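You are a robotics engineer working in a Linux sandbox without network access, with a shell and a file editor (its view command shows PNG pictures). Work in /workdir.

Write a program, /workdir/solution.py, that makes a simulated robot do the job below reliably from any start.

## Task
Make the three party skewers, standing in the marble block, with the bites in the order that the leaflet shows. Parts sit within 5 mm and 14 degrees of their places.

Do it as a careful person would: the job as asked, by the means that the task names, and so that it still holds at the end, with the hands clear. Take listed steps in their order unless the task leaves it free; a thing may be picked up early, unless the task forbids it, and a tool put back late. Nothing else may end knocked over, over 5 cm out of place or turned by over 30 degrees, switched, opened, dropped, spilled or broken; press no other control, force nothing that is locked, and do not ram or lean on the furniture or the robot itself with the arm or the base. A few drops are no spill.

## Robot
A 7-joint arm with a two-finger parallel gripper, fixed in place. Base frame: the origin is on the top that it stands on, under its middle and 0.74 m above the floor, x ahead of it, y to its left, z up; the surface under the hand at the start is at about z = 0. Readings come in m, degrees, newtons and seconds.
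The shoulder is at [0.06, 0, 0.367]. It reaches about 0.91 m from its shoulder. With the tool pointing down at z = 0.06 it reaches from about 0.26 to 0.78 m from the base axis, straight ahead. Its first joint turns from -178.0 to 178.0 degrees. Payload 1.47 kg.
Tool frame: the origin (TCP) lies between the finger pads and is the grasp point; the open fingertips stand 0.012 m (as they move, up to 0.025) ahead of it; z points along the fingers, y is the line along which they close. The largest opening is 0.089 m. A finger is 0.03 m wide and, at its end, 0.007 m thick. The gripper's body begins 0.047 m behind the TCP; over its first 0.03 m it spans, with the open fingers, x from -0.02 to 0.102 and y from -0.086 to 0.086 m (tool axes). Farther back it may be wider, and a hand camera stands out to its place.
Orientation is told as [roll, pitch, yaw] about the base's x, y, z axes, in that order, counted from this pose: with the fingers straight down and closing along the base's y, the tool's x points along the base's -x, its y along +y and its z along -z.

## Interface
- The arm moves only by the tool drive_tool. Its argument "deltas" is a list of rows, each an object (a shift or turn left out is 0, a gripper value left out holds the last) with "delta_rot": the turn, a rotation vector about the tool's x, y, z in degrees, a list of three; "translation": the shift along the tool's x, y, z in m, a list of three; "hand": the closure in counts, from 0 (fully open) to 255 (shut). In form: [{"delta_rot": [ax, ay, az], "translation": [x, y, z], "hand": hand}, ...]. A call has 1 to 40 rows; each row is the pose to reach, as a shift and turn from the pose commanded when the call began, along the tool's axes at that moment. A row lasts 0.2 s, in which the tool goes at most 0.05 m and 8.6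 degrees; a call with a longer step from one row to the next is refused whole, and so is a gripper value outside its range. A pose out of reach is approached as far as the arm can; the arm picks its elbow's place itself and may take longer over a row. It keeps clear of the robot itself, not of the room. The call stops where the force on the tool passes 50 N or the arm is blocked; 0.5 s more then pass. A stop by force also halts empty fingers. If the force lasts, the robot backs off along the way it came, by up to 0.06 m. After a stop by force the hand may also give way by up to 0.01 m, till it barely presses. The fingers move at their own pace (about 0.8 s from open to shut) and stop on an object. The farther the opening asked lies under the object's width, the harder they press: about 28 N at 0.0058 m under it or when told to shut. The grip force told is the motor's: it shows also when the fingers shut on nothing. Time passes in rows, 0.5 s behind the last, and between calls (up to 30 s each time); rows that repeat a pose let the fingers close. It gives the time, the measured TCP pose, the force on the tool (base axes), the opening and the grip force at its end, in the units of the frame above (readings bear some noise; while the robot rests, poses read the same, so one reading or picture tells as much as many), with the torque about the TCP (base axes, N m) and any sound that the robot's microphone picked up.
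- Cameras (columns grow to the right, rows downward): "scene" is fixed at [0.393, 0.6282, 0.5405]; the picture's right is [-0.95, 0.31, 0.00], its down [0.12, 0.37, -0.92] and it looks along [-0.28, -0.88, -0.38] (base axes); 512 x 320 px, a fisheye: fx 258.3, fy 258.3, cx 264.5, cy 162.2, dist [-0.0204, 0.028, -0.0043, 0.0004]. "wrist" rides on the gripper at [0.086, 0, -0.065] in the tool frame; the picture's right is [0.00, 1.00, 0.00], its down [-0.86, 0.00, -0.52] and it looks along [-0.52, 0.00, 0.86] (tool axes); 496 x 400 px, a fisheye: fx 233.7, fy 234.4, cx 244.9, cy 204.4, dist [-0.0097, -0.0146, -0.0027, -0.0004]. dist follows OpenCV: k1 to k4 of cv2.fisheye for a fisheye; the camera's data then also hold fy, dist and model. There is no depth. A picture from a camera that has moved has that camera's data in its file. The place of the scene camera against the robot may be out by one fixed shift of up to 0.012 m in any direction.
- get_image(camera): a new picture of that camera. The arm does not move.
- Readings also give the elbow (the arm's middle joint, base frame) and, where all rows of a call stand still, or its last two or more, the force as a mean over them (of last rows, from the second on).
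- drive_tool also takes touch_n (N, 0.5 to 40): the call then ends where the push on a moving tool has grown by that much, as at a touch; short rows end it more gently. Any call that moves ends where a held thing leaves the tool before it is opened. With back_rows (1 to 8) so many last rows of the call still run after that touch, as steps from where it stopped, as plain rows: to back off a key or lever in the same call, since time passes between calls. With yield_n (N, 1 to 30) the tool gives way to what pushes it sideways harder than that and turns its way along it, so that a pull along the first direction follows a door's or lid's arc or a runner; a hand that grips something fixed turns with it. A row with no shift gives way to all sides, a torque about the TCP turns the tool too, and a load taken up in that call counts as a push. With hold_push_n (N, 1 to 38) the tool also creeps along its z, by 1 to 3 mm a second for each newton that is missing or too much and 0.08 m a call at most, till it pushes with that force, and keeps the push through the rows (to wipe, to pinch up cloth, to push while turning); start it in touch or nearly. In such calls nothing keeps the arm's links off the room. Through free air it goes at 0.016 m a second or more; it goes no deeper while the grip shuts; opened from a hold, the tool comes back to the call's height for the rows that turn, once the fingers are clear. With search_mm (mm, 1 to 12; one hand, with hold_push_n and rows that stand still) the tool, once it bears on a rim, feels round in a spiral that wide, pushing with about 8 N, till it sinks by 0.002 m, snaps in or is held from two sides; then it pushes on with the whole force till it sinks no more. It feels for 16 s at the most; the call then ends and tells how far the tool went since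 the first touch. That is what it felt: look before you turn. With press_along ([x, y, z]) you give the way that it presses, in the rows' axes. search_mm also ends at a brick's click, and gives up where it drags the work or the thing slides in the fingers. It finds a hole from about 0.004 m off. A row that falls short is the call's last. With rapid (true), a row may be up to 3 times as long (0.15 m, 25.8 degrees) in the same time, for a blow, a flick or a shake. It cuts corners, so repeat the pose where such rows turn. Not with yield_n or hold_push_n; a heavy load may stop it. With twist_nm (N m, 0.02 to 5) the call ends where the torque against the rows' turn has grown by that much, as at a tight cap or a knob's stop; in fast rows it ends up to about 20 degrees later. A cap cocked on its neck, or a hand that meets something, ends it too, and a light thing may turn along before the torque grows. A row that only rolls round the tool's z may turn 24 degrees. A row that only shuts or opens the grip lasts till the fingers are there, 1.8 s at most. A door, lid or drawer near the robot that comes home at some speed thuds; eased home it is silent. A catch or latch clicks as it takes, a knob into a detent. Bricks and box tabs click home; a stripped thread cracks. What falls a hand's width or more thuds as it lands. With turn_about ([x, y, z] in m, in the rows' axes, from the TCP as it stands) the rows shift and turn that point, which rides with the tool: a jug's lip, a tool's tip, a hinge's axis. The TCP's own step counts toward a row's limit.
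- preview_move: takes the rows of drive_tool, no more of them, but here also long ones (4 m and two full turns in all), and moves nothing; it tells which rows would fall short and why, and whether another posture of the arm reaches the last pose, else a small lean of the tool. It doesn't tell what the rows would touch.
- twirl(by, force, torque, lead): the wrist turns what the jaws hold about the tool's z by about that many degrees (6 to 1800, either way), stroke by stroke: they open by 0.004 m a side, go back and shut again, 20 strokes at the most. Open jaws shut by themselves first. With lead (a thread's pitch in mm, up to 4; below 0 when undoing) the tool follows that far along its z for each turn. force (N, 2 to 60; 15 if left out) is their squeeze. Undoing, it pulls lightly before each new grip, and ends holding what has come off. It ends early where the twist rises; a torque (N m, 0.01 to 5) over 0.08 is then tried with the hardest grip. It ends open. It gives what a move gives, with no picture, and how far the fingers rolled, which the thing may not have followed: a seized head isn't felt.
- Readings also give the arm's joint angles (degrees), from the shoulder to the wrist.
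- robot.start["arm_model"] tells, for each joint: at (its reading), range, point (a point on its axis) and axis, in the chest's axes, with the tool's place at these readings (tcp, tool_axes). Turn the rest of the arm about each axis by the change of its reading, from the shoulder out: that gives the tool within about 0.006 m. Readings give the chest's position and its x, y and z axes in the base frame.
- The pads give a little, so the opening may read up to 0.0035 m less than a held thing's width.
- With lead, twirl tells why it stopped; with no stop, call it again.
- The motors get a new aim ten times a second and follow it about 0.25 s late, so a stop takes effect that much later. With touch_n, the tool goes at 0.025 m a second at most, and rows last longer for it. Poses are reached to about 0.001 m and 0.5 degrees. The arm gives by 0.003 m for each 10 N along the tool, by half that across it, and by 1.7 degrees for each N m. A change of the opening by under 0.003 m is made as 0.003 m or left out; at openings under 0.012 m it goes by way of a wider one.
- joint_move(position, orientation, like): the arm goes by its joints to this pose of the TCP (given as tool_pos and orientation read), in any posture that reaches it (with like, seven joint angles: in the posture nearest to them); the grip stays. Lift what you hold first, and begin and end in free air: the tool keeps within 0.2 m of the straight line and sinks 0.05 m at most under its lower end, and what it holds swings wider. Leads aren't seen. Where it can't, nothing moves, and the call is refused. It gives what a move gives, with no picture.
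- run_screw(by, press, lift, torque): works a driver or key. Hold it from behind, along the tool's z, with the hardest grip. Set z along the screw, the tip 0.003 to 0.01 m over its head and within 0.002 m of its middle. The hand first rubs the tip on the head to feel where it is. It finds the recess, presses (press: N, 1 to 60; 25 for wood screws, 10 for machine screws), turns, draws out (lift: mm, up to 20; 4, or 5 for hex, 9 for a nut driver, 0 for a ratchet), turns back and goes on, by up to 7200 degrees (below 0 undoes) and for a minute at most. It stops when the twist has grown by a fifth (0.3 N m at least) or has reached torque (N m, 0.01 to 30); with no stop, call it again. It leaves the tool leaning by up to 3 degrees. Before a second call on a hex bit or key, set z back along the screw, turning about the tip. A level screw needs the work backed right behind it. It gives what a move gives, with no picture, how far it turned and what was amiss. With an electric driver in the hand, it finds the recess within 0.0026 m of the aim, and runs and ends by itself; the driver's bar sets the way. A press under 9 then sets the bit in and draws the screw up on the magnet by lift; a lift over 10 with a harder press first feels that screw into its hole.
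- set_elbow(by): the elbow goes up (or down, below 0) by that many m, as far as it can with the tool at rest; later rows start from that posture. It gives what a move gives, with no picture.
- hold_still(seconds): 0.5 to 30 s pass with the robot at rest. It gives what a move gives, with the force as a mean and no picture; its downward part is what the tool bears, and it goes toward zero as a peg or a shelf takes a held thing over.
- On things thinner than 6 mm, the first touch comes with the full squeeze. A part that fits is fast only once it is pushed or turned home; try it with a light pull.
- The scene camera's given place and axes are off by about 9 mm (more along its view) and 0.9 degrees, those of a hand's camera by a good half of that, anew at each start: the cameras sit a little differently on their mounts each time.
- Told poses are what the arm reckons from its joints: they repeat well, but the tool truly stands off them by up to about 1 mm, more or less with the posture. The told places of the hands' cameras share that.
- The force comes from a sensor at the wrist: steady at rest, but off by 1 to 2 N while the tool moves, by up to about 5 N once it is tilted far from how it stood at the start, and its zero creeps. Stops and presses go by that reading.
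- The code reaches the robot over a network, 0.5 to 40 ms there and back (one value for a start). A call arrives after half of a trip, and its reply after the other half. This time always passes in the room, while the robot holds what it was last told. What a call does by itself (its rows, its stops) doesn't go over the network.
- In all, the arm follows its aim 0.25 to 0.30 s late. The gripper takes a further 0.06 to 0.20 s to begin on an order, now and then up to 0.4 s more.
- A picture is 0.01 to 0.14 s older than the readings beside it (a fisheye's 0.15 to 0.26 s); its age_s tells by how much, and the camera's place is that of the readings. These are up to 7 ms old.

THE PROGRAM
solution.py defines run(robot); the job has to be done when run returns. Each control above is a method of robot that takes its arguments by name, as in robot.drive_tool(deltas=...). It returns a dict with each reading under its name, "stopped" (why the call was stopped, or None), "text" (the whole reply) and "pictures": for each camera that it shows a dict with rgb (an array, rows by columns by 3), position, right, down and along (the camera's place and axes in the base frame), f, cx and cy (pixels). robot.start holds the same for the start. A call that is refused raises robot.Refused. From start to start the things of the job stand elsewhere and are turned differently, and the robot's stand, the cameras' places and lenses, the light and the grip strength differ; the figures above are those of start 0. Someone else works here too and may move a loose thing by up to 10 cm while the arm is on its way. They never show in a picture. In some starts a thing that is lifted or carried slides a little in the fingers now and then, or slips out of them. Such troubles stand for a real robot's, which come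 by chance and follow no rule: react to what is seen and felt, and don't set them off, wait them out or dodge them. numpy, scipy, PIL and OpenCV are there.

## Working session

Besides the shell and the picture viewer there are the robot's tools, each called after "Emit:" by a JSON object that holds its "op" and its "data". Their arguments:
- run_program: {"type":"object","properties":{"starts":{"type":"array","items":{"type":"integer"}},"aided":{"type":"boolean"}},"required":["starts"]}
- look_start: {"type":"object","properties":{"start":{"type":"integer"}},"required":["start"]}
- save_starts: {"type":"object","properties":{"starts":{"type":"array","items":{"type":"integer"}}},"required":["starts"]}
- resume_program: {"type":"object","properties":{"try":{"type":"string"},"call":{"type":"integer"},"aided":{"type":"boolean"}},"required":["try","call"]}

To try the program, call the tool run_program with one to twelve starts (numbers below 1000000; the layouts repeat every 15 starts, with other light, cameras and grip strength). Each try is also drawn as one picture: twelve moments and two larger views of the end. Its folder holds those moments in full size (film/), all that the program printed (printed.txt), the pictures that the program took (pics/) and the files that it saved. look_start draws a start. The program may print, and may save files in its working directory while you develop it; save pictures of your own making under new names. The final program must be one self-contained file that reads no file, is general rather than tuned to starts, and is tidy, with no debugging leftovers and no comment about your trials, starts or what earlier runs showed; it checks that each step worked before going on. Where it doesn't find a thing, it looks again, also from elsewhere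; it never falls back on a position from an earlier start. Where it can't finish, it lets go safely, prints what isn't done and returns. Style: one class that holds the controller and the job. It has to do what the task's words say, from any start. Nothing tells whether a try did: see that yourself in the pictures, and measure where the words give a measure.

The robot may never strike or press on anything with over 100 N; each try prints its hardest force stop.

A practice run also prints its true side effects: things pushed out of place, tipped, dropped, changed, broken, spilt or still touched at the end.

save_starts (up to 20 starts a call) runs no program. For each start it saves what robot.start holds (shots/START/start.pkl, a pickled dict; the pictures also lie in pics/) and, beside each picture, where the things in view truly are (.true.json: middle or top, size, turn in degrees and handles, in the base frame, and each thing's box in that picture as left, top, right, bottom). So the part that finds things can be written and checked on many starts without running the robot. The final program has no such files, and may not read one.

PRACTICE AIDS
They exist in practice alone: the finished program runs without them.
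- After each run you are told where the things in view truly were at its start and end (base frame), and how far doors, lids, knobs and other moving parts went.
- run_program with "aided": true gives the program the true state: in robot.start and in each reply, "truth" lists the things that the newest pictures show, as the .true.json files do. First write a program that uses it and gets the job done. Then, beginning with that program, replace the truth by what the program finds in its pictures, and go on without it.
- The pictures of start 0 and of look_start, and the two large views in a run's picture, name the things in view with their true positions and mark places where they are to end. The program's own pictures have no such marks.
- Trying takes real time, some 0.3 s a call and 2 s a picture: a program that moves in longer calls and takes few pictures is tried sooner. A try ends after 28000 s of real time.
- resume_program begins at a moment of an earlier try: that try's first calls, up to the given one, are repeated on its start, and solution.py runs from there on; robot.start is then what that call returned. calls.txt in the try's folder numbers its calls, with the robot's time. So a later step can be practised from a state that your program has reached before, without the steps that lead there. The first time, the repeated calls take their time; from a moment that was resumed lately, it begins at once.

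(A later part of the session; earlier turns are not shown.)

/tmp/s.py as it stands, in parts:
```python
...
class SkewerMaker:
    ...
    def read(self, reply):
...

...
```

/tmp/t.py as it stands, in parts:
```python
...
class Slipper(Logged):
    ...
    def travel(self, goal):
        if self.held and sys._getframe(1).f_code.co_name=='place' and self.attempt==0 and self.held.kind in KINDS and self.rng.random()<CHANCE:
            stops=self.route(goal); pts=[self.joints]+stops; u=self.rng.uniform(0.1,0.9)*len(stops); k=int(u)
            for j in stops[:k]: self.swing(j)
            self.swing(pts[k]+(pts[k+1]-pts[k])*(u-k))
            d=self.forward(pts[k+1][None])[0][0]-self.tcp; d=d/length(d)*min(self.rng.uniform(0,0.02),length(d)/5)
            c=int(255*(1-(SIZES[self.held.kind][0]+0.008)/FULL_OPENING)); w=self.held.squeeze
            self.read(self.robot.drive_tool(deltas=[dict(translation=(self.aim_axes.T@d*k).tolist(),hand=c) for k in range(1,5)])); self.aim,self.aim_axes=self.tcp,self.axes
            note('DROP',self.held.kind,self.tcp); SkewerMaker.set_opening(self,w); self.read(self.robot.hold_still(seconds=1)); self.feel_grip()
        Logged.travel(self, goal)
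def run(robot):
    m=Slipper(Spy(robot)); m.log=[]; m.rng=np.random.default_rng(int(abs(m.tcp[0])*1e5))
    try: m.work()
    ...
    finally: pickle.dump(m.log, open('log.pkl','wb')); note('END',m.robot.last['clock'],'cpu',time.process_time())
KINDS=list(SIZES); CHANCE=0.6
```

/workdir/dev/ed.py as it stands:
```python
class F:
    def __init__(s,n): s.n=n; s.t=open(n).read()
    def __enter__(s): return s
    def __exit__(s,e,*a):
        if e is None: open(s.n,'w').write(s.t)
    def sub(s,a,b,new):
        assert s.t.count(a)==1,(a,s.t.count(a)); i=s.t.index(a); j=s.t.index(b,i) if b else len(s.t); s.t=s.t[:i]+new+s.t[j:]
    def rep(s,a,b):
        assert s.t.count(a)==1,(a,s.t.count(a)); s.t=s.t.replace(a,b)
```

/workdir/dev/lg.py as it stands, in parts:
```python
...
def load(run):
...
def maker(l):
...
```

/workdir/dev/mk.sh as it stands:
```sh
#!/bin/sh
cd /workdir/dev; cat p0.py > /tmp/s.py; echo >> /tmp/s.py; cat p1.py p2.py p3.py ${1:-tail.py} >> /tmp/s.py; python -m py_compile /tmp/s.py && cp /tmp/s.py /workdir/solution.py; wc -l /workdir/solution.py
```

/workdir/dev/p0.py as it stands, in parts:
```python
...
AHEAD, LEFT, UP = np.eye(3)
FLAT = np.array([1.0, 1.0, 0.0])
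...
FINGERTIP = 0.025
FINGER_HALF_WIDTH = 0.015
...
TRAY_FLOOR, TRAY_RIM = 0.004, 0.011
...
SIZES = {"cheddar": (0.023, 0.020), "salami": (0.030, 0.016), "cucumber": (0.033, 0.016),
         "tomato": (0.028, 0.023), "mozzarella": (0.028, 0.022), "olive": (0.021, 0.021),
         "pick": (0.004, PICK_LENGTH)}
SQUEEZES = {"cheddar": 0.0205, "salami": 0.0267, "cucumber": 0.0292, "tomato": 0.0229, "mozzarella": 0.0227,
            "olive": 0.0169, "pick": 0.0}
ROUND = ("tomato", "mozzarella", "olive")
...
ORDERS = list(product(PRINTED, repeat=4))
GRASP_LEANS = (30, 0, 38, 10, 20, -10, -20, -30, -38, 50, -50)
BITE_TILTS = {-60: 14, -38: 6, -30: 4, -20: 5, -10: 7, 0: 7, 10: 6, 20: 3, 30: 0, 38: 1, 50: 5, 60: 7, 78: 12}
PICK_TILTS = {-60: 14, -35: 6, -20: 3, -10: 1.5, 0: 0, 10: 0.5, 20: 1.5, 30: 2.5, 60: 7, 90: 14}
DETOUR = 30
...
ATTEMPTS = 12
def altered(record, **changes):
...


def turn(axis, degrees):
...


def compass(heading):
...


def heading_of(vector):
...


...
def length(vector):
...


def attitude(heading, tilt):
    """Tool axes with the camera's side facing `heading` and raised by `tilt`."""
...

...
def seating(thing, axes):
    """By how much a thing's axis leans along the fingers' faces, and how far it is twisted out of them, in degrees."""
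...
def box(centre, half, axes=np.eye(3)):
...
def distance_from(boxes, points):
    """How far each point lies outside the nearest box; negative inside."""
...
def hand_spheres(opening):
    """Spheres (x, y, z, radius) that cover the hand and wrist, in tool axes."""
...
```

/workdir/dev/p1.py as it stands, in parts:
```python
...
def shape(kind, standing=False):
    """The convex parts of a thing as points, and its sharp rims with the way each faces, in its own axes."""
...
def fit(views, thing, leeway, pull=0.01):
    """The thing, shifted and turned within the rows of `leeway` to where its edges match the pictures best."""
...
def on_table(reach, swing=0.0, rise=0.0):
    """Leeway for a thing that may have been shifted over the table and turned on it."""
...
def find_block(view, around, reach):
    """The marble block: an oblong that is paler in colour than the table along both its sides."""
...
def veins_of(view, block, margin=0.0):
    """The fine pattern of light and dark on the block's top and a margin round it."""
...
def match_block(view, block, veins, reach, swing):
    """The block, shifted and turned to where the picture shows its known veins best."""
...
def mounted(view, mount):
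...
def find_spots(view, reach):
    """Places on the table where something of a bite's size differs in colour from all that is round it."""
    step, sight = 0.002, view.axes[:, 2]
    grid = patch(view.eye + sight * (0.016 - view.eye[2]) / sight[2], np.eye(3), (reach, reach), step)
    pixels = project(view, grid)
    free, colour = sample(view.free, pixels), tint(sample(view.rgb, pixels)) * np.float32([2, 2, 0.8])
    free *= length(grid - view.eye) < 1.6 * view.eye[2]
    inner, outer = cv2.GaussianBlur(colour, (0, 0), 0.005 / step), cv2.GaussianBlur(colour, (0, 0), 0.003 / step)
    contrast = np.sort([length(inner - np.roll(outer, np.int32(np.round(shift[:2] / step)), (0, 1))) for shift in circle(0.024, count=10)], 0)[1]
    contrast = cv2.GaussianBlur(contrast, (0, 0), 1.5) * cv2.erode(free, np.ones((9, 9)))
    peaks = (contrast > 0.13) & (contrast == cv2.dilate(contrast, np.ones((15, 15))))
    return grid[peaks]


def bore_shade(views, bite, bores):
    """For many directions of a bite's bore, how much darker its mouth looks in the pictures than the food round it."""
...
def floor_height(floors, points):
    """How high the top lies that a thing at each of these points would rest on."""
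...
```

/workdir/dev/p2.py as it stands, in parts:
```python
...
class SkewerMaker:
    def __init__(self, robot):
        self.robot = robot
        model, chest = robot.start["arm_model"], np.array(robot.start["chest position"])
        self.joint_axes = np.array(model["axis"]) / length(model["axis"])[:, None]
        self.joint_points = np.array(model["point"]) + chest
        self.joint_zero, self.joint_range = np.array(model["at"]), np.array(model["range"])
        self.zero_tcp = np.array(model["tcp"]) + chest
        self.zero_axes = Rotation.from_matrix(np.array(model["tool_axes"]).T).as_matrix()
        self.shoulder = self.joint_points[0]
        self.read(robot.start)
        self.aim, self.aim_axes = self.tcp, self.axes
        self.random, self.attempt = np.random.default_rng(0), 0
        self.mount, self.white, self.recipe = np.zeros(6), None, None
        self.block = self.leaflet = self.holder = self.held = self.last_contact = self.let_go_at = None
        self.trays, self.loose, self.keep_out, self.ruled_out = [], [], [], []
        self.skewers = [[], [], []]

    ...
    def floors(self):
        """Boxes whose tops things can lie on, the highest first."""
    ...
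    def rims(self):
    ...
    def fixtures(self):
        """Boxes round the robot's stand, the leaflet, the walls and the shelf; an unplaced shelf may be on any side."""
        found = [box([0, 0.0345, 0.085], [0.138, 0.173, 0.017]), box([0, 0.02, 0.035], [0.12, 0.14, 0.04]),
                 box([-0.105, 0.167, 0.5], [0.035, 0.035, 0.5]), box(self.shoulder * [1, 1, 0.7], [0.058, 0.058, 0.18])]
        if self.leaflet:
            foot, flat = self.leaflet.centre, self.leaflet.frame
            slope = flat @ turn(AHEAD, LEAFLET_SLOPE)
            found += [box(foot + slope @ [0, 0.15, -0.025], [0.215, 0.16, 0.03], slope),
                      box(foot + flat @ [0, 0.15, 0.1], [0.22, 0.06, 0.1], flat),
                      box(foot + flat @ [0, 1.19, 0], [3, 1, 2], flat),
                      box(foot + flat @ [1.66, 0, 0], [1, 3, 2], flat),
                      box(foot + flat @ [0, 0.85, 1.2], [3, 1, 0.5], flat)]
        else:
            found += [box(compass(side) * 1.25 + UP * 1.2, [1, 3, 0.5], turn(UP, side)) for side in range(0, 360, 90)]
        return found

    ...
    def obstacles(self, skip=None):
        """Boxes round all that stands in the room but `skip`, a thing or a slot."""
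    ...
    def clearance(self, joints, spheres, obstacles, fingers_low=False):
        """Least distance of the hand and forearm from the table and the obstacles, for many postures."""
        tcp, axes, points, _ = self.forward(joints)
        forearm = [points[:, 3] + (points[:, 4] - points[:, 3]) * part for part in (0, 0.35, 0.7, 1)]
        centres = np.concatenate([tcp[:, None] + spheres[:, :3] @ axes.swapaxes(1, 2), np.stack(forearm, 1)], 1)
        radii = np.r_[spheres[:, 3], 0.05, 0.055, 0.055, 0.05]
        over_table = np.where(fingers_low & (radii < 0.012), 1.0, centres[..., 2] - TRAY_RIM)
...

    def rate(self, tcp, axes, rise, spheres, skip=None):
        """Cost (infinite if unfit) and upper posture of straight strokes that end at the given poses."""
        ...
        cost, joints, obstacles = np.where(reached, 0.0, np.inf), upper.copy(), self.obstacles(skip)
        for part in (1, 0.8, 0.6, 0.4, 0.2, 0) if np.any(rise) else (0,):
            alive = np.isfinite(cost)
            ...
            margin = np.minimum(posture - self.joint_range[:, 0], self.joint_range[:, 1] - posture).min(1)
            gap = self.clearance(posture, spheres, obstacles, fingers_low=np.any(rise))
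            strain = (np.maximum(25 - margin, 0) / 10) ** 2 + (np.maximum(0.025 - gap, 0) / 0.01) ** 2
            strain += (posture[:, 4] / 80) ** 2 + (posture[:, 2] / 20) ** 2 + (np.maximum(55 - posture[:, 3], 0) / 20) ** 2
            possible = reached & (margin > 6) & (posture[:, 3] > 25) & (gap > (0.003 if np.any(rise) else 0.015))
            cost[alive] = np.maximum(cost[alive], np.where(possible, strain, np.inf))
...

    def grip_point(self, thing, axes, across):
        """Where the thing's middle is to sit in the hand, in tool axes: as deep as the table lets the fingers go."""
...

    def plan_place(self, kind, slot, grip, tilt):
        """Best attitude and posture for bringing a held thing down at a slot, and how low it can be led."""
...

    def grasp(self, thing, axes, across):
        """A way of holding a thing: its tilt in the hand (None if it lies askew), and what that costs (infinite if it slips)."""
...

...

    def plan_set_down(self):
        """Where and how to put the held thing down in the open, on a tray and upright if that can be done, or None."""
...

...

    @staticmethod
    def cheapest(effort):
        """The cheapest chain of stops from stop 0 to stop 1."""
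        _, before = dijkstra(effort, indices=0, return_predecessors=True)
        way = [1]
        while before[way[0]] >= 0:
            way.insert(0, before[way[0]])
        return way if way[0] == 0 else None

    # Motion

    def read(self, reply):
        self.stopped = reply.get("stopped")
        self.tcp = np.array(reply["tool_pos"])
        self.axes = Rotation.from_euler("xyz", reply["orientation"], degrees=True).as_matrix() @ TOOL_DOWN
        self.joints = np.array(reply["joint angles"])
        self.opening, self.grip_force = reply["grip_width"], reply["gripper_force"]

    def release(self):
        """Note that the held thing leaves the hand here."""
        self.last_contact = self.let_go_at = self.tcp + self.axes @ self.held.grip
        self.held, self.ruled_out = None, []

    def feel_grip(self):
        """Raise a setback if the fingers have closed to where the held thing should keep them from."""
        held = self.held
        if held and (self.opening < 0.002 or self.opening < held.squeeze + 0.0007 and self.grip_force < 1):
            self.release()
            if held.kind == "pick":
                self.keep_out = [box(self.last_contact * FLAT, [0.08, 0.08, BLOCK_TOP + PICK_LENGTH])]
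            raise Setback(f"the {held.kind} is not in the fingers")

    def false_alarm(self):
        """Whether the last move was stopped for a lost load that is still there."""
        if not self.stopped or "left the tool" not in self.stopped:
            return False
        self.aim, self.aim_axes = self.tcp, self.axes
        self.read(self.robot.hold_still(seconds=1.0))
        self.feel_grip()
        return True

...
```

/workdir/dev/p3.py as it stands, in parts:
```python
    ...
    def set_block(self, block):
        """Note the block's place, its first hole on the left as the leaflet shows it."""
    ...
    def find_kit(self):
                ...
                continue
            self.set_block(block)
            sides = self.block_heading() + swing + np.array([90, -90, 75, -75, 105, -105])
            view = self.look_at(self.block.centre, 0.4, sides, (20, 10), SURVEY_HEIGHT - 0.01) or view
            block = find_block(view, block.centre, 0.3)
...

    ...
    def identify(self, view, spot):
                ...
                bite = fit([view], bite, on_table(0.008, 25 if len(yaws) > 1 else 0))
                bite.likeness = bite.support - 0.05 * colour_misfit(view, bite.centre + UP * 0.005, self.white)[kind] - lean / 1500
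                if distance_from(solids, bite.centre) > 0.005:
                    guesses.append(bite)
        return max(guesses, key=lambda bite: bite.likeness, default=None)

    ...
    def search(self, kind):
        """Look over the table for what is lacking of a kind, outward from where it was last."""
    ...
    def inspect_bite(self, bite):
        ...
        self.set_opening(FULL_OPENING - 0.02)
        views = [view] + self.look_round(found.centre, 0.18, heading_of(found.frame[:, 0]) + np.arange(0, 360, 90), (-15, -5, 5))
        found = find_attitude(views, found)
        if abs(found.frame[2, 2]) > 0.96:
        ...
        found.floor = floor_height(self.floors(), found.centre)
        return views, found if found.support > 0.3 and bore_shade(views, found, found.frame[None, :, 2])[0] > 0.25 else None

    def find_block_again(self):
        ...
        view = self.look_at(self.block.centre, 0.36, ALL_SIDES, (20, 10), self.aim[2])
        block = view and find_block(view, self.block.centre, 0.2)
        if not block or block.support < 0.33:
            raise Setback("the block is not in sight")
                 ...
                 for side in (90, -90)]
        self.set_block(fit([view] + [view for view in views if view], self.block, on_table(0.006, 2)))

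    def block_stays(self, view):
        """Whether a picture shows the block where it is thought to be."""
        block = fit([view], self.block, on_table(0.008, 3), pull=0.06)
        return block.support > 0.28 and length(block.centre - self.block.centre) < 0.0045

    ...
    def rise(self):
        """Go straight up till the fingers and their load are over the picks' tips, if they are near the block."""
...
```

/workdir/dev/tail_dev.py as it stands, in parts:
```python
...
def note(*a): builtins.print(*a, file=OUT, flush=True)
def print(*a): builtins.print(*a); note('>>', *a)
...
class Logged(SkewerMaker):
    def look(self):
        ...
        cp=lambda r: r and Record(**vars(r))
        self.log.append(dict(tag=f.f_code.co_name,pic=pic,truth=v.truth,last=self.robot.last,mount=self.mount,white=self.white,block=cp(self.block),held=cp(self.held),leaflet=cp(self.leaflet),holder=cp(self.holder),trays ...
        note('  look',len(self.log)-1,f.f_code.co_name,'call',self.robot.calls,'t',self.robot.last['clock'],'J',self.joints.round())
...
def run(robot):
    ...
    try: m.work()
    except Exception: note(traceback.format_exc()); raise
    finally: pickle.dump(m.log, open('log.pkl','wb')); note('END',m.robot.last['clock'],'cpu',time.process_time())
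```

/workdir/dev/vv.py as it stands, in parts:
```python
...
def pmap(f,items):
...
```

```bash
cd /workdir/dev; python - <<'E'
from ed import F
with F('p0.py') as f:
    f.rep("GRASP_LEANS = (30, 0, 38, 10, 20, -10, -20, -30, -38, 50, -50)\n","""GRASP_LEANS = (30, 0, 38, 10, 20, -10, -20, -30, -38, 50, -50, 60)
BITE_HOLDS = [Record(across=across, along=0, play=play, dip=dip, cost=cost) for across, play, dip, cost in (
    (None, 0.014, 0.02, 0), (0, 0.009, 0.02, 9), (0.007, 0.008, 0.02, 12), (-0.007, 0.008, 0.02, 12),
    (0.011, 0.006, 0.02, 20), (-0.011, 0.006, 0.02, 20), (None, 0.006, 0.009, 20), (0, 0.006, 0.003, 22))]
PICK_HOLDS = [Record(across=0, along=along, play=play, dip=dip, cost=cost) for along, play, dip, cost in (
    (0.042, 0.02, 0.02, 0), (0.008, 0.02, 0.02, 5), (0.055, 0.011, 0.02, 12), (0.025, 0.011, 0.02, 12),
    (-0.005, 0.011, 0.02, 12), (0.055, 0.011, 0.003, 20), (0.025, 0.011, 0.003, 22))]
""")
with F('p1.py') as f:
    f.rep("cv2.erode(free, np.ones((9, 9)))","cv2.erode(free, np.ones((21, 21)))")
with F('p2.py') as f:
    f.rep("box(foot + slope @ [0, 0.15, -0.025], [0.215, 0.16, 0.03], slope)","box(foot + slope @ [0, 0.155, -0.029], [0.213, 0.155, 0.03], slope)")
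    f.rep("self.mount, self.white, self.recipe = np.zeros(6), None, None","self.mount, self.white, self.veins, self.recipe = np.zeros(6), None, None, None")
    f.sub("        forearm = [points[:, 3]","    def rate(",'''        hand = tcp[:, None] + spheres[..., :3] @ axes.swapaxes(1, 2)
        forearm = np.linspace(points[:, 3], points[:, 4], 4, axis=1)
        gaps = []
        for centres, radii in ((hand, spheres[..., 3]), (forearm, np.array([0.05, 0.055, 0.055, 0.05]))):
            over_table = np.where(fingers_low & (radii < 0.012), 1.0, centres[..., 2] - TRAY_RIM)
            gaps.append((np.minimum(over_table, distance_from(obstacles, centres)) - radii).min(1))
        return np.minimum(*gaps)

''')
    f.rep("        for part in (1, 0.8, 0.6, 0.4, 0.2, 0) if","        spheres = np.broadcast_to(spheres, (len(tcp), *spheres.shape[-2:]))\n        for part in (1, 0.8, 0.6, 0.4, 0.2, 0) if")
    f.rep("self.clearance(posture, spheres, obstacles, fingers_low","self.clearance(posture, spheres[alive], obstacles, fingers_low")
    f.rep("(gap > (0.003 if np.any(rise) else 0.015))","(gap > (0.0015 if np.any(rise) else 0.015))")
    f.rep("            possible = reached &","            strain += 8 * (gap < 0.003)\n            possible = reached &")
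    f.sub("    def grip_point(","    def plan_place(","")
    f.sub("    def grasp(self","    def plan_set_down(",'''    @staticmethod
    def grasp(thing, axes, hold):
        """A way of holding a thing, as deep as the table lets the fingers go, and what it costs (infinite if it slips).

        `grip` is the thing's middle in tool axes, `tilt` its lean in the hand, or None if it lies askew there.
        """
        kind, (tilt, twist), rise = thing.kind, seating(thing, axes), axes[2]
        across = -0.007 * np.clip(rise[0] / 0.5, -1, 1) if hold.across is None else hold.across
        dip = min(thing.centre[2] + thing.frame[2, 2] * hold.along - thing.floor - 0.0018, hold.dip)
        depth = max(FINGERTIP + (dip - FINGER_HALF_WIDTH * abs(rise[0]) - across * rise[0]) / rise[2], 0.015)
        width = SIZES[kind][0] if kind == "pick" else np.ptp(shape(kind)[0][0] @ thing.frame.T @ axes[:, 1])
        grasp = Record(axes=axes, grip=[across, 0, depth] - axes.T @ thing.frame[:, 2] * hold.along, opening=width + hold.play,
                       squeeze=SQUEEZES[kind], tilt=None, cost=DETOUR + 10)
        if twist < {"cheddar": 31, "pick": 8, "tomato": 8, "mozzarella": 8}.get(kind, 16):
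            tilts = PICK_TILTS if kind == "pick" else BITE_TILTS
            grasp.tilt, grasp.cost = tilt, twist / 2 + np.interp(tilt, list(tilts), list(tilts.values()), DETOUR, DETOUR)
        elif twist > 59 and kind != "pick":
            grasp.squeeze = SIZES[kind][1] - 0.0028
        elif kind not in ("tomato", "mozzarella"):
            grasp.cost = np.inf
        if depth > FINGERTIP + 0.0005 and kind != "pick":
            grasp.cost = np.inf
        return grasp

    def plan_grasp(self, thing, slot):
        """The best way to take a thing, or None; one that does not lead straight to the slot counts as a detour."""
        best, places = Record(cost=np.inf), {}
        headings = heading_of(thing.frame[:, 1]) + np.arange(0, 360, 15)
        for hold, lean in product(PICK_HOLDS if thing.kind == "pick" else BITE_HOLDS, GRASP_LEANS):
            grasps = [self.grasp(thing, axes, hold) for axes in attitude(headings, lean) if hold.cost + 2 < best.cost]
            grasps = [grasp for grasp in grasps if grasp.cost + hold.cost + 2 < best.cost]
            if not grasps:
                continue
            axes = np.array([grasp.axes for grasp in grasps])
            tcp = np.array([thing.centre - grasp.axes @ grasp.grip for grasp in grasps])
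            hands = np.array([hand_spheres(grasp.opening) for grasp in grasps])
            strains, postures = self.rate(tcp, axes, -0.06 * axes[:, :, 2], hands, thing)
            for grasp, strain, joints in zip(grasps, strains, postures):
                if np.isfinite(strain) and grasp.cost < DETOUR:
                    key = (grasp.tilt, hold.across, hold.along)
                    place = places[key] = places.get(key) or self.plan_place(thing.kind, slot, grasp.grip, grasp.tilt)
                    grasp.cost += min(place.cost + np.abs(joints - place.joints).max() / 150, DETOUR)
                if grasp.cost + strain + hold.cost < best.cost:
                    best = altered(grasp, cost=grasp.cost + strain + hold.cost, joints=joints, rise=-0.06 * grasp.axes[:, 2])
        return best if np.isfinite(best.cost) else None

''')
with F('p3.py') as f:
    f.rep("        self.set_block(block)\n        return mounted(overview, rough + fine)","        self.set_block(block)\n        self.veins = np.median([veins_of(mounted(view, fine), self.block) for view in views], 0)\n        return mounted(overview, rough + fine)")
    f.rep("""        block = view and find_block(view, self.block.centre, 0.2)
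        if not block or block.support < 0.33:""","""        block = view and match_block(view, self.block, self.veins, 0.13, 46)
        if not block or block.likeness < 0.2:""")
    f.rep("self.block, on_table(0.006, 2)))","self.block, on_table(0.003, 1.5)))")
    f.rep("""        block = fit([view], self.block, on_table(0.008, 3), pull=0.06)
        return block.support > 0.28 and length(block.centre - self.block.centre) < 0.0045""","""        return length(match_block(view, self.block, self.veins, 0.04, 0).centre - self.block.centre) < 0.0035""")
    f.rep("[kind] - lean / 1500\n","[kind] - lean / 1500\n                bite.likeness -= 0.12 * (bite.floor > TRAY_FLOOR)\n")
    f.rep("(-15, -5, 5))\n        found = find_attitude","(-25, -15, -5, 5))\n        found = find_attitude")
    f.rep("found.support > 0.3 and bore_shade(views, found, found.frame[None, :, 2])[0] > 0.25 else None","found.support > (0.3 if bore_shade(views, found, found.frame[None, :, 2])[0] > 0.25 else 0.45) else None")
with F('tail_dev.py') as f:
    f.rep("white=self.white,","white=self.white,veins=self.veins if f.f_code.co_name=='read_leaflet' else None,")
E
cat > t_map.py <<'E'
from lg import *
import sys
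RUNS=[r.split('/')[-1] for r in sorted(glob.glob('/workdir/runs/021*'))]
def rest(m,rng,where):
    kind=rng.choice(list(SIZES)) if where!='top' else rng.choice(['cheddar','salami','cucumber'])
    lean=85 if kind=='pick' else rng.choice([0,50,78] if kind in ROUND else [0,0,90]); frame=turn(UP,rng.uniform(0,360))@turn(LEFT,lean)
    for _ in range(500):
        if kind=='pick': frame=turn(UP,rng.uniform(0,360))@turn(LEFT,lean)
        pts=np.vstack(shape(kind)[0])@frame.T
        if kind=='pick': pts=np.vstack([pts,np.linspace(-.03,.07,20)[:,None]*frame[:,2]])
        c=m.block.centre+m.leaflet.frame@[rng.uniform(-.4,.4),rng.uniform(-.2,.2),0]
        if where=='top': c=m.block.centre+m.block.frame@[rng.uniform(-.1,.1),rng.uniform(-.03,.03),0]
        fl=float(floor_height(m.floors(),c)); c=c*FLAT+UP*(fl-pts[:,2].min())
        if (fl>0.005)!=(where=='top'): continue
        walls=dict(leaflet=m.fixtures()[4:5],block=m.floors()[:1],rim=m.rims(),holder=m.floors()[1:2]).get(where)
        gap=lambda c:distance_from(m.obstacles(),c+pts+UP*0.0003).min()
        if gap(c)<0.0002: continue
        if walls:
            d=compass(rng.uniform(0,360))*0.001
            for k in range(150):
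                if gap(c+d)<0.0002: break
                c=c+d
            if distance_from(walls,c+pts).min()>0.002: continue
        return Record(kind=kind,centre=c,frame=frame,floor=fl)
def job(a):
    run,seed=a; rng=np.random.default_rng(seed); L=load(run); L=[l for l in L if l['tag']=='sees_in_place']; out=[]
    for where in('free','leaflet','block','rim','holder','top'):
        m=maker(L[rng.integers(len(L))]); t=rest(m,rng,where)
        if t is None: continue
        m.loose.append(t); t0=time.time(); p=m.plan_grasp(t,1)
        out.append((where,t.kind,round(float(t.frame[2,2]),1),p and round(float(p.cost),1),round(time.time()-t0,1),run,t,m.loose,m.skewers))
    return out
if __name__=='__main__':
    R=sum(pmap(job,[(r,s*100+i) for i,r in enumerate(RUNS) for s in range(int(sys.argv[1]))]),[]); pickle.dump(R,open('/tmp/R.p','wb'))
    for w in('free','leaflet','block','rim','holder','top'):
        r=[x for x in R if x[0]==w]; print(w,len(r),'none',sum(x[3] is None for x in r),'detour',sum(bool(x[3] and x[3]>40) for x in r),'time',max(x[4] for x in r),[(str(x[1]),x[2],round(length(x[6].centre[:2]),2)) for x in r if x[3] is None])
E
time python t_map.py 3
```

```text
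free 36 none 0 detour 2 time 3.4 []
leaflet 36 none 2 detour 11 time 3.6 [('pick', 0.1, np.float64(0.82)), ('olive', 0.6, np.float64(0.51))]
block 36 none 5 detour 7 time 3.5 [('pick', 0.1, np.float64(0.5)), ('pick', 0.1, np.float64(0.54)), ('olive', 0.6, np.float64(0.51)), ('pick', 0.1, np.float64(0.48)), ('olive', 0.6, np.float64(0.35))]
rim 36 none 3 detour 8 time 4.2 [('cheddar', 1.0, np.float64(0.44)), ('cheddar', 1.0, np.float64(0.15)), ('cucumber', 1.0, np.float64(0.45))]
holder 35 none 1 detour 10 time 3.8 [('olive', 0.6, np.float64(0.35))]
top 36 none 11 detour 8 time 3.1 [('salami', 1.0, np.float64(0.44)), ('cucumber', 1.0, np.float64(0.44)), ('cheddar', 1.0, np.float64(0.35)), ('salami', 1.0, np.float64(0.46)), ('salami', 1.0, np.float64(0.47)), ('cucumber', 0.0, np.float64(0.47)), ('cucumber', 1.0, np.float64(0.5)), ('salami', 1.0, np.float64(0.41)), ('cucumber', 1.0, np.float64(0.49)), ('salami', 1.0, np.float64(0.31)), ('cheddar', 0.0, np.float64(0.31))]
real	4m34.525s
user	8m58.013s
sys	0m0.680s
```

```bash
cd /workdir/dev; python - <<'E'
from ed import F
with F('p2.py') as f:
    f.rep("""        elif kind not in ("tomato", "mozzarella"):
            grasp.cost = np.inf
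""","""        elif kind in ROUND:
            grasp.squeeze += width - SIZES[kind][0]
        else:
            grasp.cost = np.inf
""")
with F('x_slip.py') as f:
    f.rep("        Logged.travel(self, goal)\n","""        Logged.travel(self, goal)
    def empty_hand(self): raise SystemExit
""")
    f.rep("    except Exception: note","    except SystemExit: print('ABORT')\n    except Exception: note")
    f.rep("KINDS=list(SIZES); CHANCE=0.6","KINDS=list(SIZES); CHANCE=0.7; ATTEMPTS=6\ndef print(*a): note('>>',*a); a[0].startswith('Setb') or builtins.print(*a)")
E
cat tail_dev.py x_slip.py > /tmp/t.py; ./mk.sh /tmp/t.py
```

```text
1549 /workdir/solution.py
```

Emit:
{"op": "run_program", "data": {"starts": [201,203,204,205], "aided": true}}

```text
start 201: the program ran to its end; ended at 1175 s after 838 calls; force stops 0; side effects: none; picture: runs/025_start201/film.png
truly, at the start (base frame, m): marble block middle [0.456, 0.28, 0.016], turned -7.0 degrees; party pick middle [0.142, 0.394, 0.074], turned 2.0 degrees; cucumber chunk middle [0.206, 0.225, 0.012], turned 2.0 degrees; mozzarella pearl middle [0.701, 0.24, 0.015], turned -3.0 degrees; pierced tomato middle [0.767, 0.237, 0.016], turned -3.0 degrees; queen olive middle [0.635, 0.244, 0.015], turned -3.0 degrees; party pick middle [0.201, 0.395, 0.074], turned 2.0 degrees; salami chunk middle [0.272, 0.227, 0.012], turned 2.0 degrees; cheddar cube middle [0.14, 0.224, 0.014], turned 2.0 degrees; cucumber chunk middle [0.27, 0.312, 0.012], turned 2.0 degrees; pierced tomato middle [0.64, 0.334, 0.016], turned -3.0 degrees; party pick middle [0.261, 0.397, 0.074], turned 2.0 degrees; cheddar cube middle [0.204, 0.31, 0.014], turned 2.0 degrees; salami chunk middle [0.138, 0.309,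 0.012], turned 2.0 degrees; mozzarella pearl middle [0.772, 0.327, 0.015], turned -3.0 degrees; queen olive middle [0.706, 0.33, 0.015], turned -3.0 degrees
truly, at the end (base frame, m): marble block middle [0.456, 0.28, 0.016], turned -7.0 degrees; party pick middle [0.525, 0.272, 0.078], turned -91.0 degrees; cucumber chunk middle [0.455, 0.28, 0.092], turned 24.0 degrees; mozzarella pearl middle [0.526, 0.272, 0.095], turned 78.0 degrees; pierced tomato middle [0.456, 0.28, 0.112], turned -72.0 degrees; queen olive middle [0.387, 0.288, 0.12], turned 86.0 degrees; party pick middle [0.456, 0.28, 0.078], turned -62.0 degrees; salami chunk middle [0.456, 0.28, 0.056], turned -79.0 degrees; cheddar cube middle [0.455, 0.28, 0.074], turned -7.0 degrees; cucumber chunk middle [0.386, 0.288, 0.056], turned -28.0 degrees; pierced tomato middle [0.386, 0.288, 0.098], turned -66.0 degrees; cheddar cube middle [0.526, 0.272, 0.058], turned 85.0 degrees; salami chunk middle [0.526, 0.272, 0.076], turned 62.0 degrees; mozzarella pearl middle [0.387, 0.288, 0.075], turned -88.0 degrees; queen olive middle [0.526, 0.272, 0.117], turned -58.0 degrees; party skewers leaflet middle [0.461, 0.558, 0.133], turned -5.0 degrees
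Skewer 1: cucumber, mozzarella, tomato, olive
Skewer 2: salami, cheddar, cucumber, tomato
Skewer 3: cheddar, salami, mozzarella, olive

start 203: the program ran to its end; ended at 2539 s after 1434 calls; force stops 0; side effects: none; picture: runs/025_start203/film.png
truly, at the start (base frame, m): marble block middle [0.286, 0.146, 0.016], turned -114.0 degrees; party pick middle [0.362, 0.495, 0.074], turned -84.0 degrees; cucumber chunk middle [0.2, 0.416, 0.012], turned -84.0 degrees; mozzarella pearl middle [0.241, -0.127, 0.015], turned -85.0 degrees; pierced tomato middle [0.247, -0.193, 0.016], turned -85.0 degrees; queen olive middle [0.235, -0.061, 0.015], turned -85.0 degrees; party pick middle [0.368, 0.435, 0.074], turned -84.0 degrees; salami chunk middle [0.207, 0.351, 0.012], turned -84.0 degrees; cheddar cube middle [0.192, 0.482, 0.014], turned -84.0 degrees; cucumber chunk middle [0.291, 0.36, 0.012], turned -84.0 degrees; pierced tomato middle [0.325, -0.053, 0.016], turned -85.0 degrees; party pick middle [0.375, 0.376, 0.074], turned -84.0 degrees; cheddar cube middle [0.284, 0.426, 0.014], turned -84.0 degrees; salami chunk middle [0.277, 0.492, 0.012], turned -84.0 degrees; mozzarella pearl middle [0.336, -0.185, 0.015], turned -85.0 degrees; queen olive middle [0.331, -0.119, 0.015], turned -85.0 degrees
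truly, at the end (base frame, m): marble block middle [0.286, 0.146, 0.016], turned -114.0 degrees; party pick middle [0.202, 0.106, 0.044], turned -104.0 degrees; cucumber chunk middle [0.2, 0.416, 0.012], turned -84.0 degrees; mozzarella pearl middle [0.241, -0.127, 0.015], turned -85.0 degrees; pierced tomato middle [0.247, -0.193, 0.016], turned -85.0 degrees; queen olive middle [0.235, -0.061, 0.015], turned -85.0 degrees; party pick middle [0.314, 0.21, 0.078], turned 155.0 degrees; salami chunk middle [0.207, 0.351, 0.012], turned -84.0 degrees; cheddar cube middle [0.192, 0.482, 0.014], turned -84.0 degrees; cucumber chunk middle [0.289, 0.361, 0.012], turned -83.0 degrees; pierced tomato middle [0.325, -0.053, 0.016], turned -85.0 degrees; party pick middle [0.286, 0.146, 0.078], turned 1.0 degrees; cheddar cube middle [0.262, 0.429, 0.014], turned -105.0 degrees; salami chunk middle [0.277, 0.491, 0.012], turned -84.0 degrees; mozzarella pearl middle [0.336, -0.185, 0.015], turned -85.0 degrees; queen olive middle [0.331, -0.119, 0.015], turned -85.0 degrees
ABORT

start 204: the program ran to its end; ended at 2229 s after 1336 calls; force stops 0; side effects: bite cheddar0 on the floor; picture: runs/025_start204/film.png
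truly, at the start (base frame, m): marble block middle [0.438, -0.062, 0.016], turned -61.0 degrees; party pick middle [0.311, 0.236, 0.074], turned -44.0 degrees; cucumber chunk middle [0.235, 0.072, 0.012], turned -44.0 degrees; mozzarella pearl middle [0.611, -0.258, 0.015], turned -47.0 degrees; pierced tomato middle [0.657, -0.306, 0.016], turned -47.0 degrees; queen olive middle [0.566, -0.21, 0.015], turned -47.0 degrees; party pick middle [0.354, 0.194, 0.074], turned -44.0 degrees; salami chunk middle [0.283, 0.026, 0.012], turned -44.0 degrees; cheddar cube middle [0.188, 0.118, 0.014], turned -44.0 degrees; cucumber chunk middle [0.342, 0.087, 0.012], turned -44.0 degrees; pierced tomato middle [0.631, -0.148, 0.016], turned -47.0 degrees; party pick middle [0.397, 0.152, 0.074], turned -44.0 degrees; cheddar cube middle [0.295, 0.133, 0.014], turned -44.0 degrees; salami chunk middle [0.247, 0.179, 0.012], turned -44.0 degrees; mozzarella pearl middle [0.722, -0.244, 0.015], turned -47.0 degrees; queen olive middle [0.676, -0.196, 0.015], turned -47.0 degrees
truly, at the end (base frame, m): marble block middle [0.438, -0.062, 0.016], turned -61.0 degrees; party pick middle [0.438, -0.062, 0.078], turned -79.0 degrees; cucumber chunk middle [0.236, 0.073, 0.012], turned -44.0 degrees; mozzarella pearl middle [0.665, -0.197, 0.016], turned -102.0 degrees; pierced tomato middle [0.657, -0.306, 0.016], turned -47.0 degrees; queen olive middle [0.566, -0.21, 0.015], turned -47.0 degrees; party pick middle [0.471, -0.124, 0.078], turned -79.0 degrees; salami chunk middle [0.25, 0.22, 0.018], turned 170.0 degrees; cheddar cube middle [0.471, -0.123, 0.058], turned 29.0 degrees; cucumber chunk middle [0.405, -0.001, 0.056], turned -44.0 degrees; pierced tomato middle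 [0.69, -0.172, 0.016], turned -141.0 degrees; party pick middle [0.405, -0.001, 0.078], turned -43.0 degrees; salami chunk middle [0.438, -0.062, 0.056], turned -124.0 degrees; mozzarella pearl middle [0.404, -0.001, 0.075], turned -123.0 degrees; queen olive middle [0.692, -0.213, 0.015], turned -84.0 degrees; pick tray middle [0.285, 0.123, 0.009], turned -44.0 degrees
ABORT

start 205: the program ran to its end; ended at 917 s after 542 calls; force stops 0; side effects: none; picture: runs/025_start205/film.png
truly, at the start (base frame, m): marble block middle [0.437, -0.067, 0.016], turned -51.0 degrees; party pick middle [0.301, 0.238, 0.074], turned -48.0 degrees; cucumber chunk middle [0.214, 0.08, 0.012], turned -48.0 degrees; mozzarella pearl middle [0.61, -0.267, 0.015], turned -46.0 degrees; pierced tomato middle [0.656, -0.315, 0.016], turned -46.0 degrees; queen olive middle [0.565, -0.219, 0.015], turned -46.0 degrees; party pick middle [0.341, 0.193, 0.074], turned -48.0 degrees; salami chunk middle [0.258, 0.031, 0.012], turned -48.0 degrees; cheddar cube middle [0.17, 0.129, 0.014], turned -48.0 degrees; cucumber chunk middle [0.322, 0.088, 0.012], turned -48.0 degrees; pierced tomato middle [0.63, -0.157, 0.016], turned -46.0 degrees; party pick middle [0.381, 0.149, 0.074], turned -48.0 degrees; cheddar cube middle [0.278, 0.137, 0.014], turned -48.0 degrees; salami chunk middle [0.234, 0.186, 0.012], turned -48.0 degrees; mozzarella pearl middle [0.721, -0.253, 0.015], turned -46.0 degrees; queen olive middle [0.675, -0.205, 0.015], turned -46.0 degrees
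truly, at the end (base frame, m): marble block middle [0.437, -0.067, 0.016], turned -51.0 degrees; party pick middle [0.432, 0.108, 0.012], turned -179.0 degrees; cucumber chunk middle [0.214, 0.08, 0.012], turned -48.0 degrees; mozzarella pearl middle [0.61, -0.267, 0.015], turned -46.0 degrees; pierced tomato middle [0.656, -0.315, 0.016], turned -46.0 degrees; queen olive middle [0.565, -0.219, 0.015], turned -46.0 degrees; party pick middle [0.437, -0.067, 0.078], turned -106.0 degrees; salami chunk middle [0.258, 0.031, 0.012], turned -48.0 degrees; cheddar cube middle [0.17, 0.129, 0.014], turned -48.0 degrees; cucumber chunk middle [0.322, 0.088, 0.012], turned -48.0 degrees; pierced tomato middle [0.63, -0.157, 0.016], turned -46.0 degrees; party pick middle [0.393, -0.012, 0.078], turned -68.0 degrees; cheddar cube middle [0.278, 0.137, 0.014], turned -48.0 degrees; salami chunk middle [0.234, 0.186, 0.012], turned -48.0 degrees; mozzarella pearl middle [0.721, -0.253, 0.015], turned -46.0 degrees; queen olive middle [0.675, -0.205, 0.015], turned -46.0 degrees
ABORT
```

```bash
cd /workdir/dev; cat > rep2.py <<'E'
import sys,glob,re
for d in sorted(glob.glob('/workdir/runs/%s*'%sys.argv[1])):
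    try: T=open(d+'/out.txt').read().split('\n')
    except FileNotFoundError: continue
    print('==',d.split('/')[-1],T[-2][:40],end=''); last=''
    for i,l in enumerate(T):
        s=l.strip(); w=s.split()
        if s.startswith('STEP') and w[3]=='0': step=s; fresh=True
        if s.startswith('DROP') or s.startswith('>> Setback') and fresh:
            print('\n',i,step[5:-2],'DROP' if s.startswith('DROP') else s[12:60],end=': '); fresh=False; skip=s.startswith('DROP'); continue
        if s.startswith('inspected') and 'None' not in w[1]: last='%s/%s'%(re.search(r'lean (\d+)',s).group(1),re.search(r'err (\[.*?\]|None) (\w+)',s).group(2))
        if s.startswith('plan') and not fresh: print('<%s %s>'%(last,re.sub(r'.*?\] ','',s,1).replace('array','').replace(' ','')),end=' ')
        if s.startswith('SET DOWN'): print('SETDOWN',end=' ')
        if s.startswith('>> Setback'):
            if not skip: print('[%d %s]'%(i,re.sub(r'the (%s) '%'|'.join('pick cheddar salami cucumber tomato mozzarella olive'.split()),'',s[12:70])),end=' ')
            skip=False
        if 'REFUSED' in s or 'Error' in s or 'blocked' in s or 'passed' in s: print('{%s}'%s[:70],end=' ')
    print()
E
python rep2.py 025
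```

```text
== 025_start201 END 1174.7 cpu 194.797920821
 101 cucumber 0 DROP: [112 is not on its seat] <0/0 (30,'lean30',([-7.,0.,22.5]),19.1)> {!! REFUSED joint_move it found no way there; nothing moved {'position'} 
 143 salami 1 the salami is not where it was: <0/0 (30,'lean30',([-7.,0.,22.5]),4.5)> 
 178 cheddar 2 DROP: <90/90 (-60,'lean30',([-7.,0.,18.6]),21.6)> 
 222 mozzarella 0 DROP: <0/0 (30,'lean30',([-7.,0.,19.]),2.3)> 
 281 cheddar 1 DROP: [292 is not on its seat] <0/0 (30,'lean30',([0.,0.,24.2]),12.8)> 
 325 salami 2 DROP: [336 is not on its seat] <0/0 (30,'lean30',([-7.,0.,22.5]),3.9)> 
 410 mozzarella 2 DROP: [421 is not on its seat] <0/0 (30,'lean30',([-7.,0.,19.]),6.0)> 
 452 olive 0 DROP: [463 is not on its seat] <0/None (38,'lean38',([-7.,0.,20.2]),7.8)> 
 498 tomato 1 DROP: <78/77 (64,'lean-38',([7.,0.,18.7]),16.0)> 
 533 olive 2 DROP: 
== 025_start203 END 2538.6 cpu 664.913265242
 47 pick 0 DROP: <83/84 (45,'lean-38',([-17.7,-0.,50.6]),32.2)> [85 is not where it was] [109 is not where it was] [159 is not where it was] <0/0 (0,'lean0',([0.,0.,57.]),1.6)> 
 221 pick 1 DROP: <92/84 None> [254 cannot be reached] <85/84 (123,'lean38',([4.2,-0.,25.9]),47.0)> [286 has to be taken another way] SETDOWN {!! REFUSED joint_move it found no way there; nothing moved {'position'} {!! REFUSED joint_move it found no way there; nothing moved {'position'} <84/85 (64,'lean-20',([-7.2,-0.,22.]),26.6)> {!! REFUSED joint_move it found no way there; nothing moved {'position'} 
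 375 pick 2 DROP: <91/0 None> [456 cannot be reached] {!! REFUSED joint_move it found no way there; nothing moved {'position'} {!! REFUSED joint_move it found no way there; nothing moved {'position'} {!! REFUSED joint_move it found no way there; nothing moved {'position'} [496 is not where it was] [712 no pick is in sight] [821 no pick is in sight] [845 is not where it was] 
== 025_start204 END 2228.7 cpu 595.394035032
 47 pick 0 DROP: <84/85 (-34,'lean50',([23.2,0.,54.1]),6.9)> 
 97 pick 1 DROP: <0/0 (0,'lean0',([0.,0.,57.]),0.4)> 
 223 cucumber 0 the cucumber is not where it was: <0/0 (-20,'lean-20',([4.8,0.,22.1]),10.2)> 
 256 salami 1 DROP: <0/0 (-30,'lean-30',([7.,0.,22.5]),9.2)> [272 is not where it was] <0/0 (30,'lean30',([-7.,0.,22.5]),11.2)> 
 304 cheddar 2 DROP: [316 is not on its seat] <0/0 (-30,'lean-30',([7.,0.,20.2]),9.1)> 
 368 mozzarella 0 DROP: <0/0 (30,'lean30',([-7.,0.,19.]),3.7)> 
 466 cheddar 1 no cheddar is in sight: [490 no cheddar is in sight] [513 no cheddar is in sight] [622 no cheddar is in sight] [641 no cheddar is in sight] [665 no cheddar is in sight] 
== 025_start205 END 917.2 cpu 220.850382188
 47 pick 0 DROP: <0/0 (0,'lean0',([0.,0.,57.]),0.2)> 
 103 pick 2 DROP: <84/85 (64,'lean-20',([-49.4,0.,51.5]),34.1)> [134 is not in the fingers] [201 no pick is in sight] <84/85 (64,'lean-20',([-49.6,-0.,51.1]),37.5)> [262 is not in the fingers] [327 no pick is in sight] <85/85 (65,'lean-20',([4.5,-0.,18.9]),34.4)> [356 the fingers touched something on the way to the pick] /workdir/dev/rep2.py:12: DeprecationWarning: 'count' is passed as positional argument
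  if s.startswith('plan') and not fresh: print('<%s %s>'%(last,re.sub(r'.*?\] ','',s,1).replace('array','').replace(' ','')),end=' ')
```

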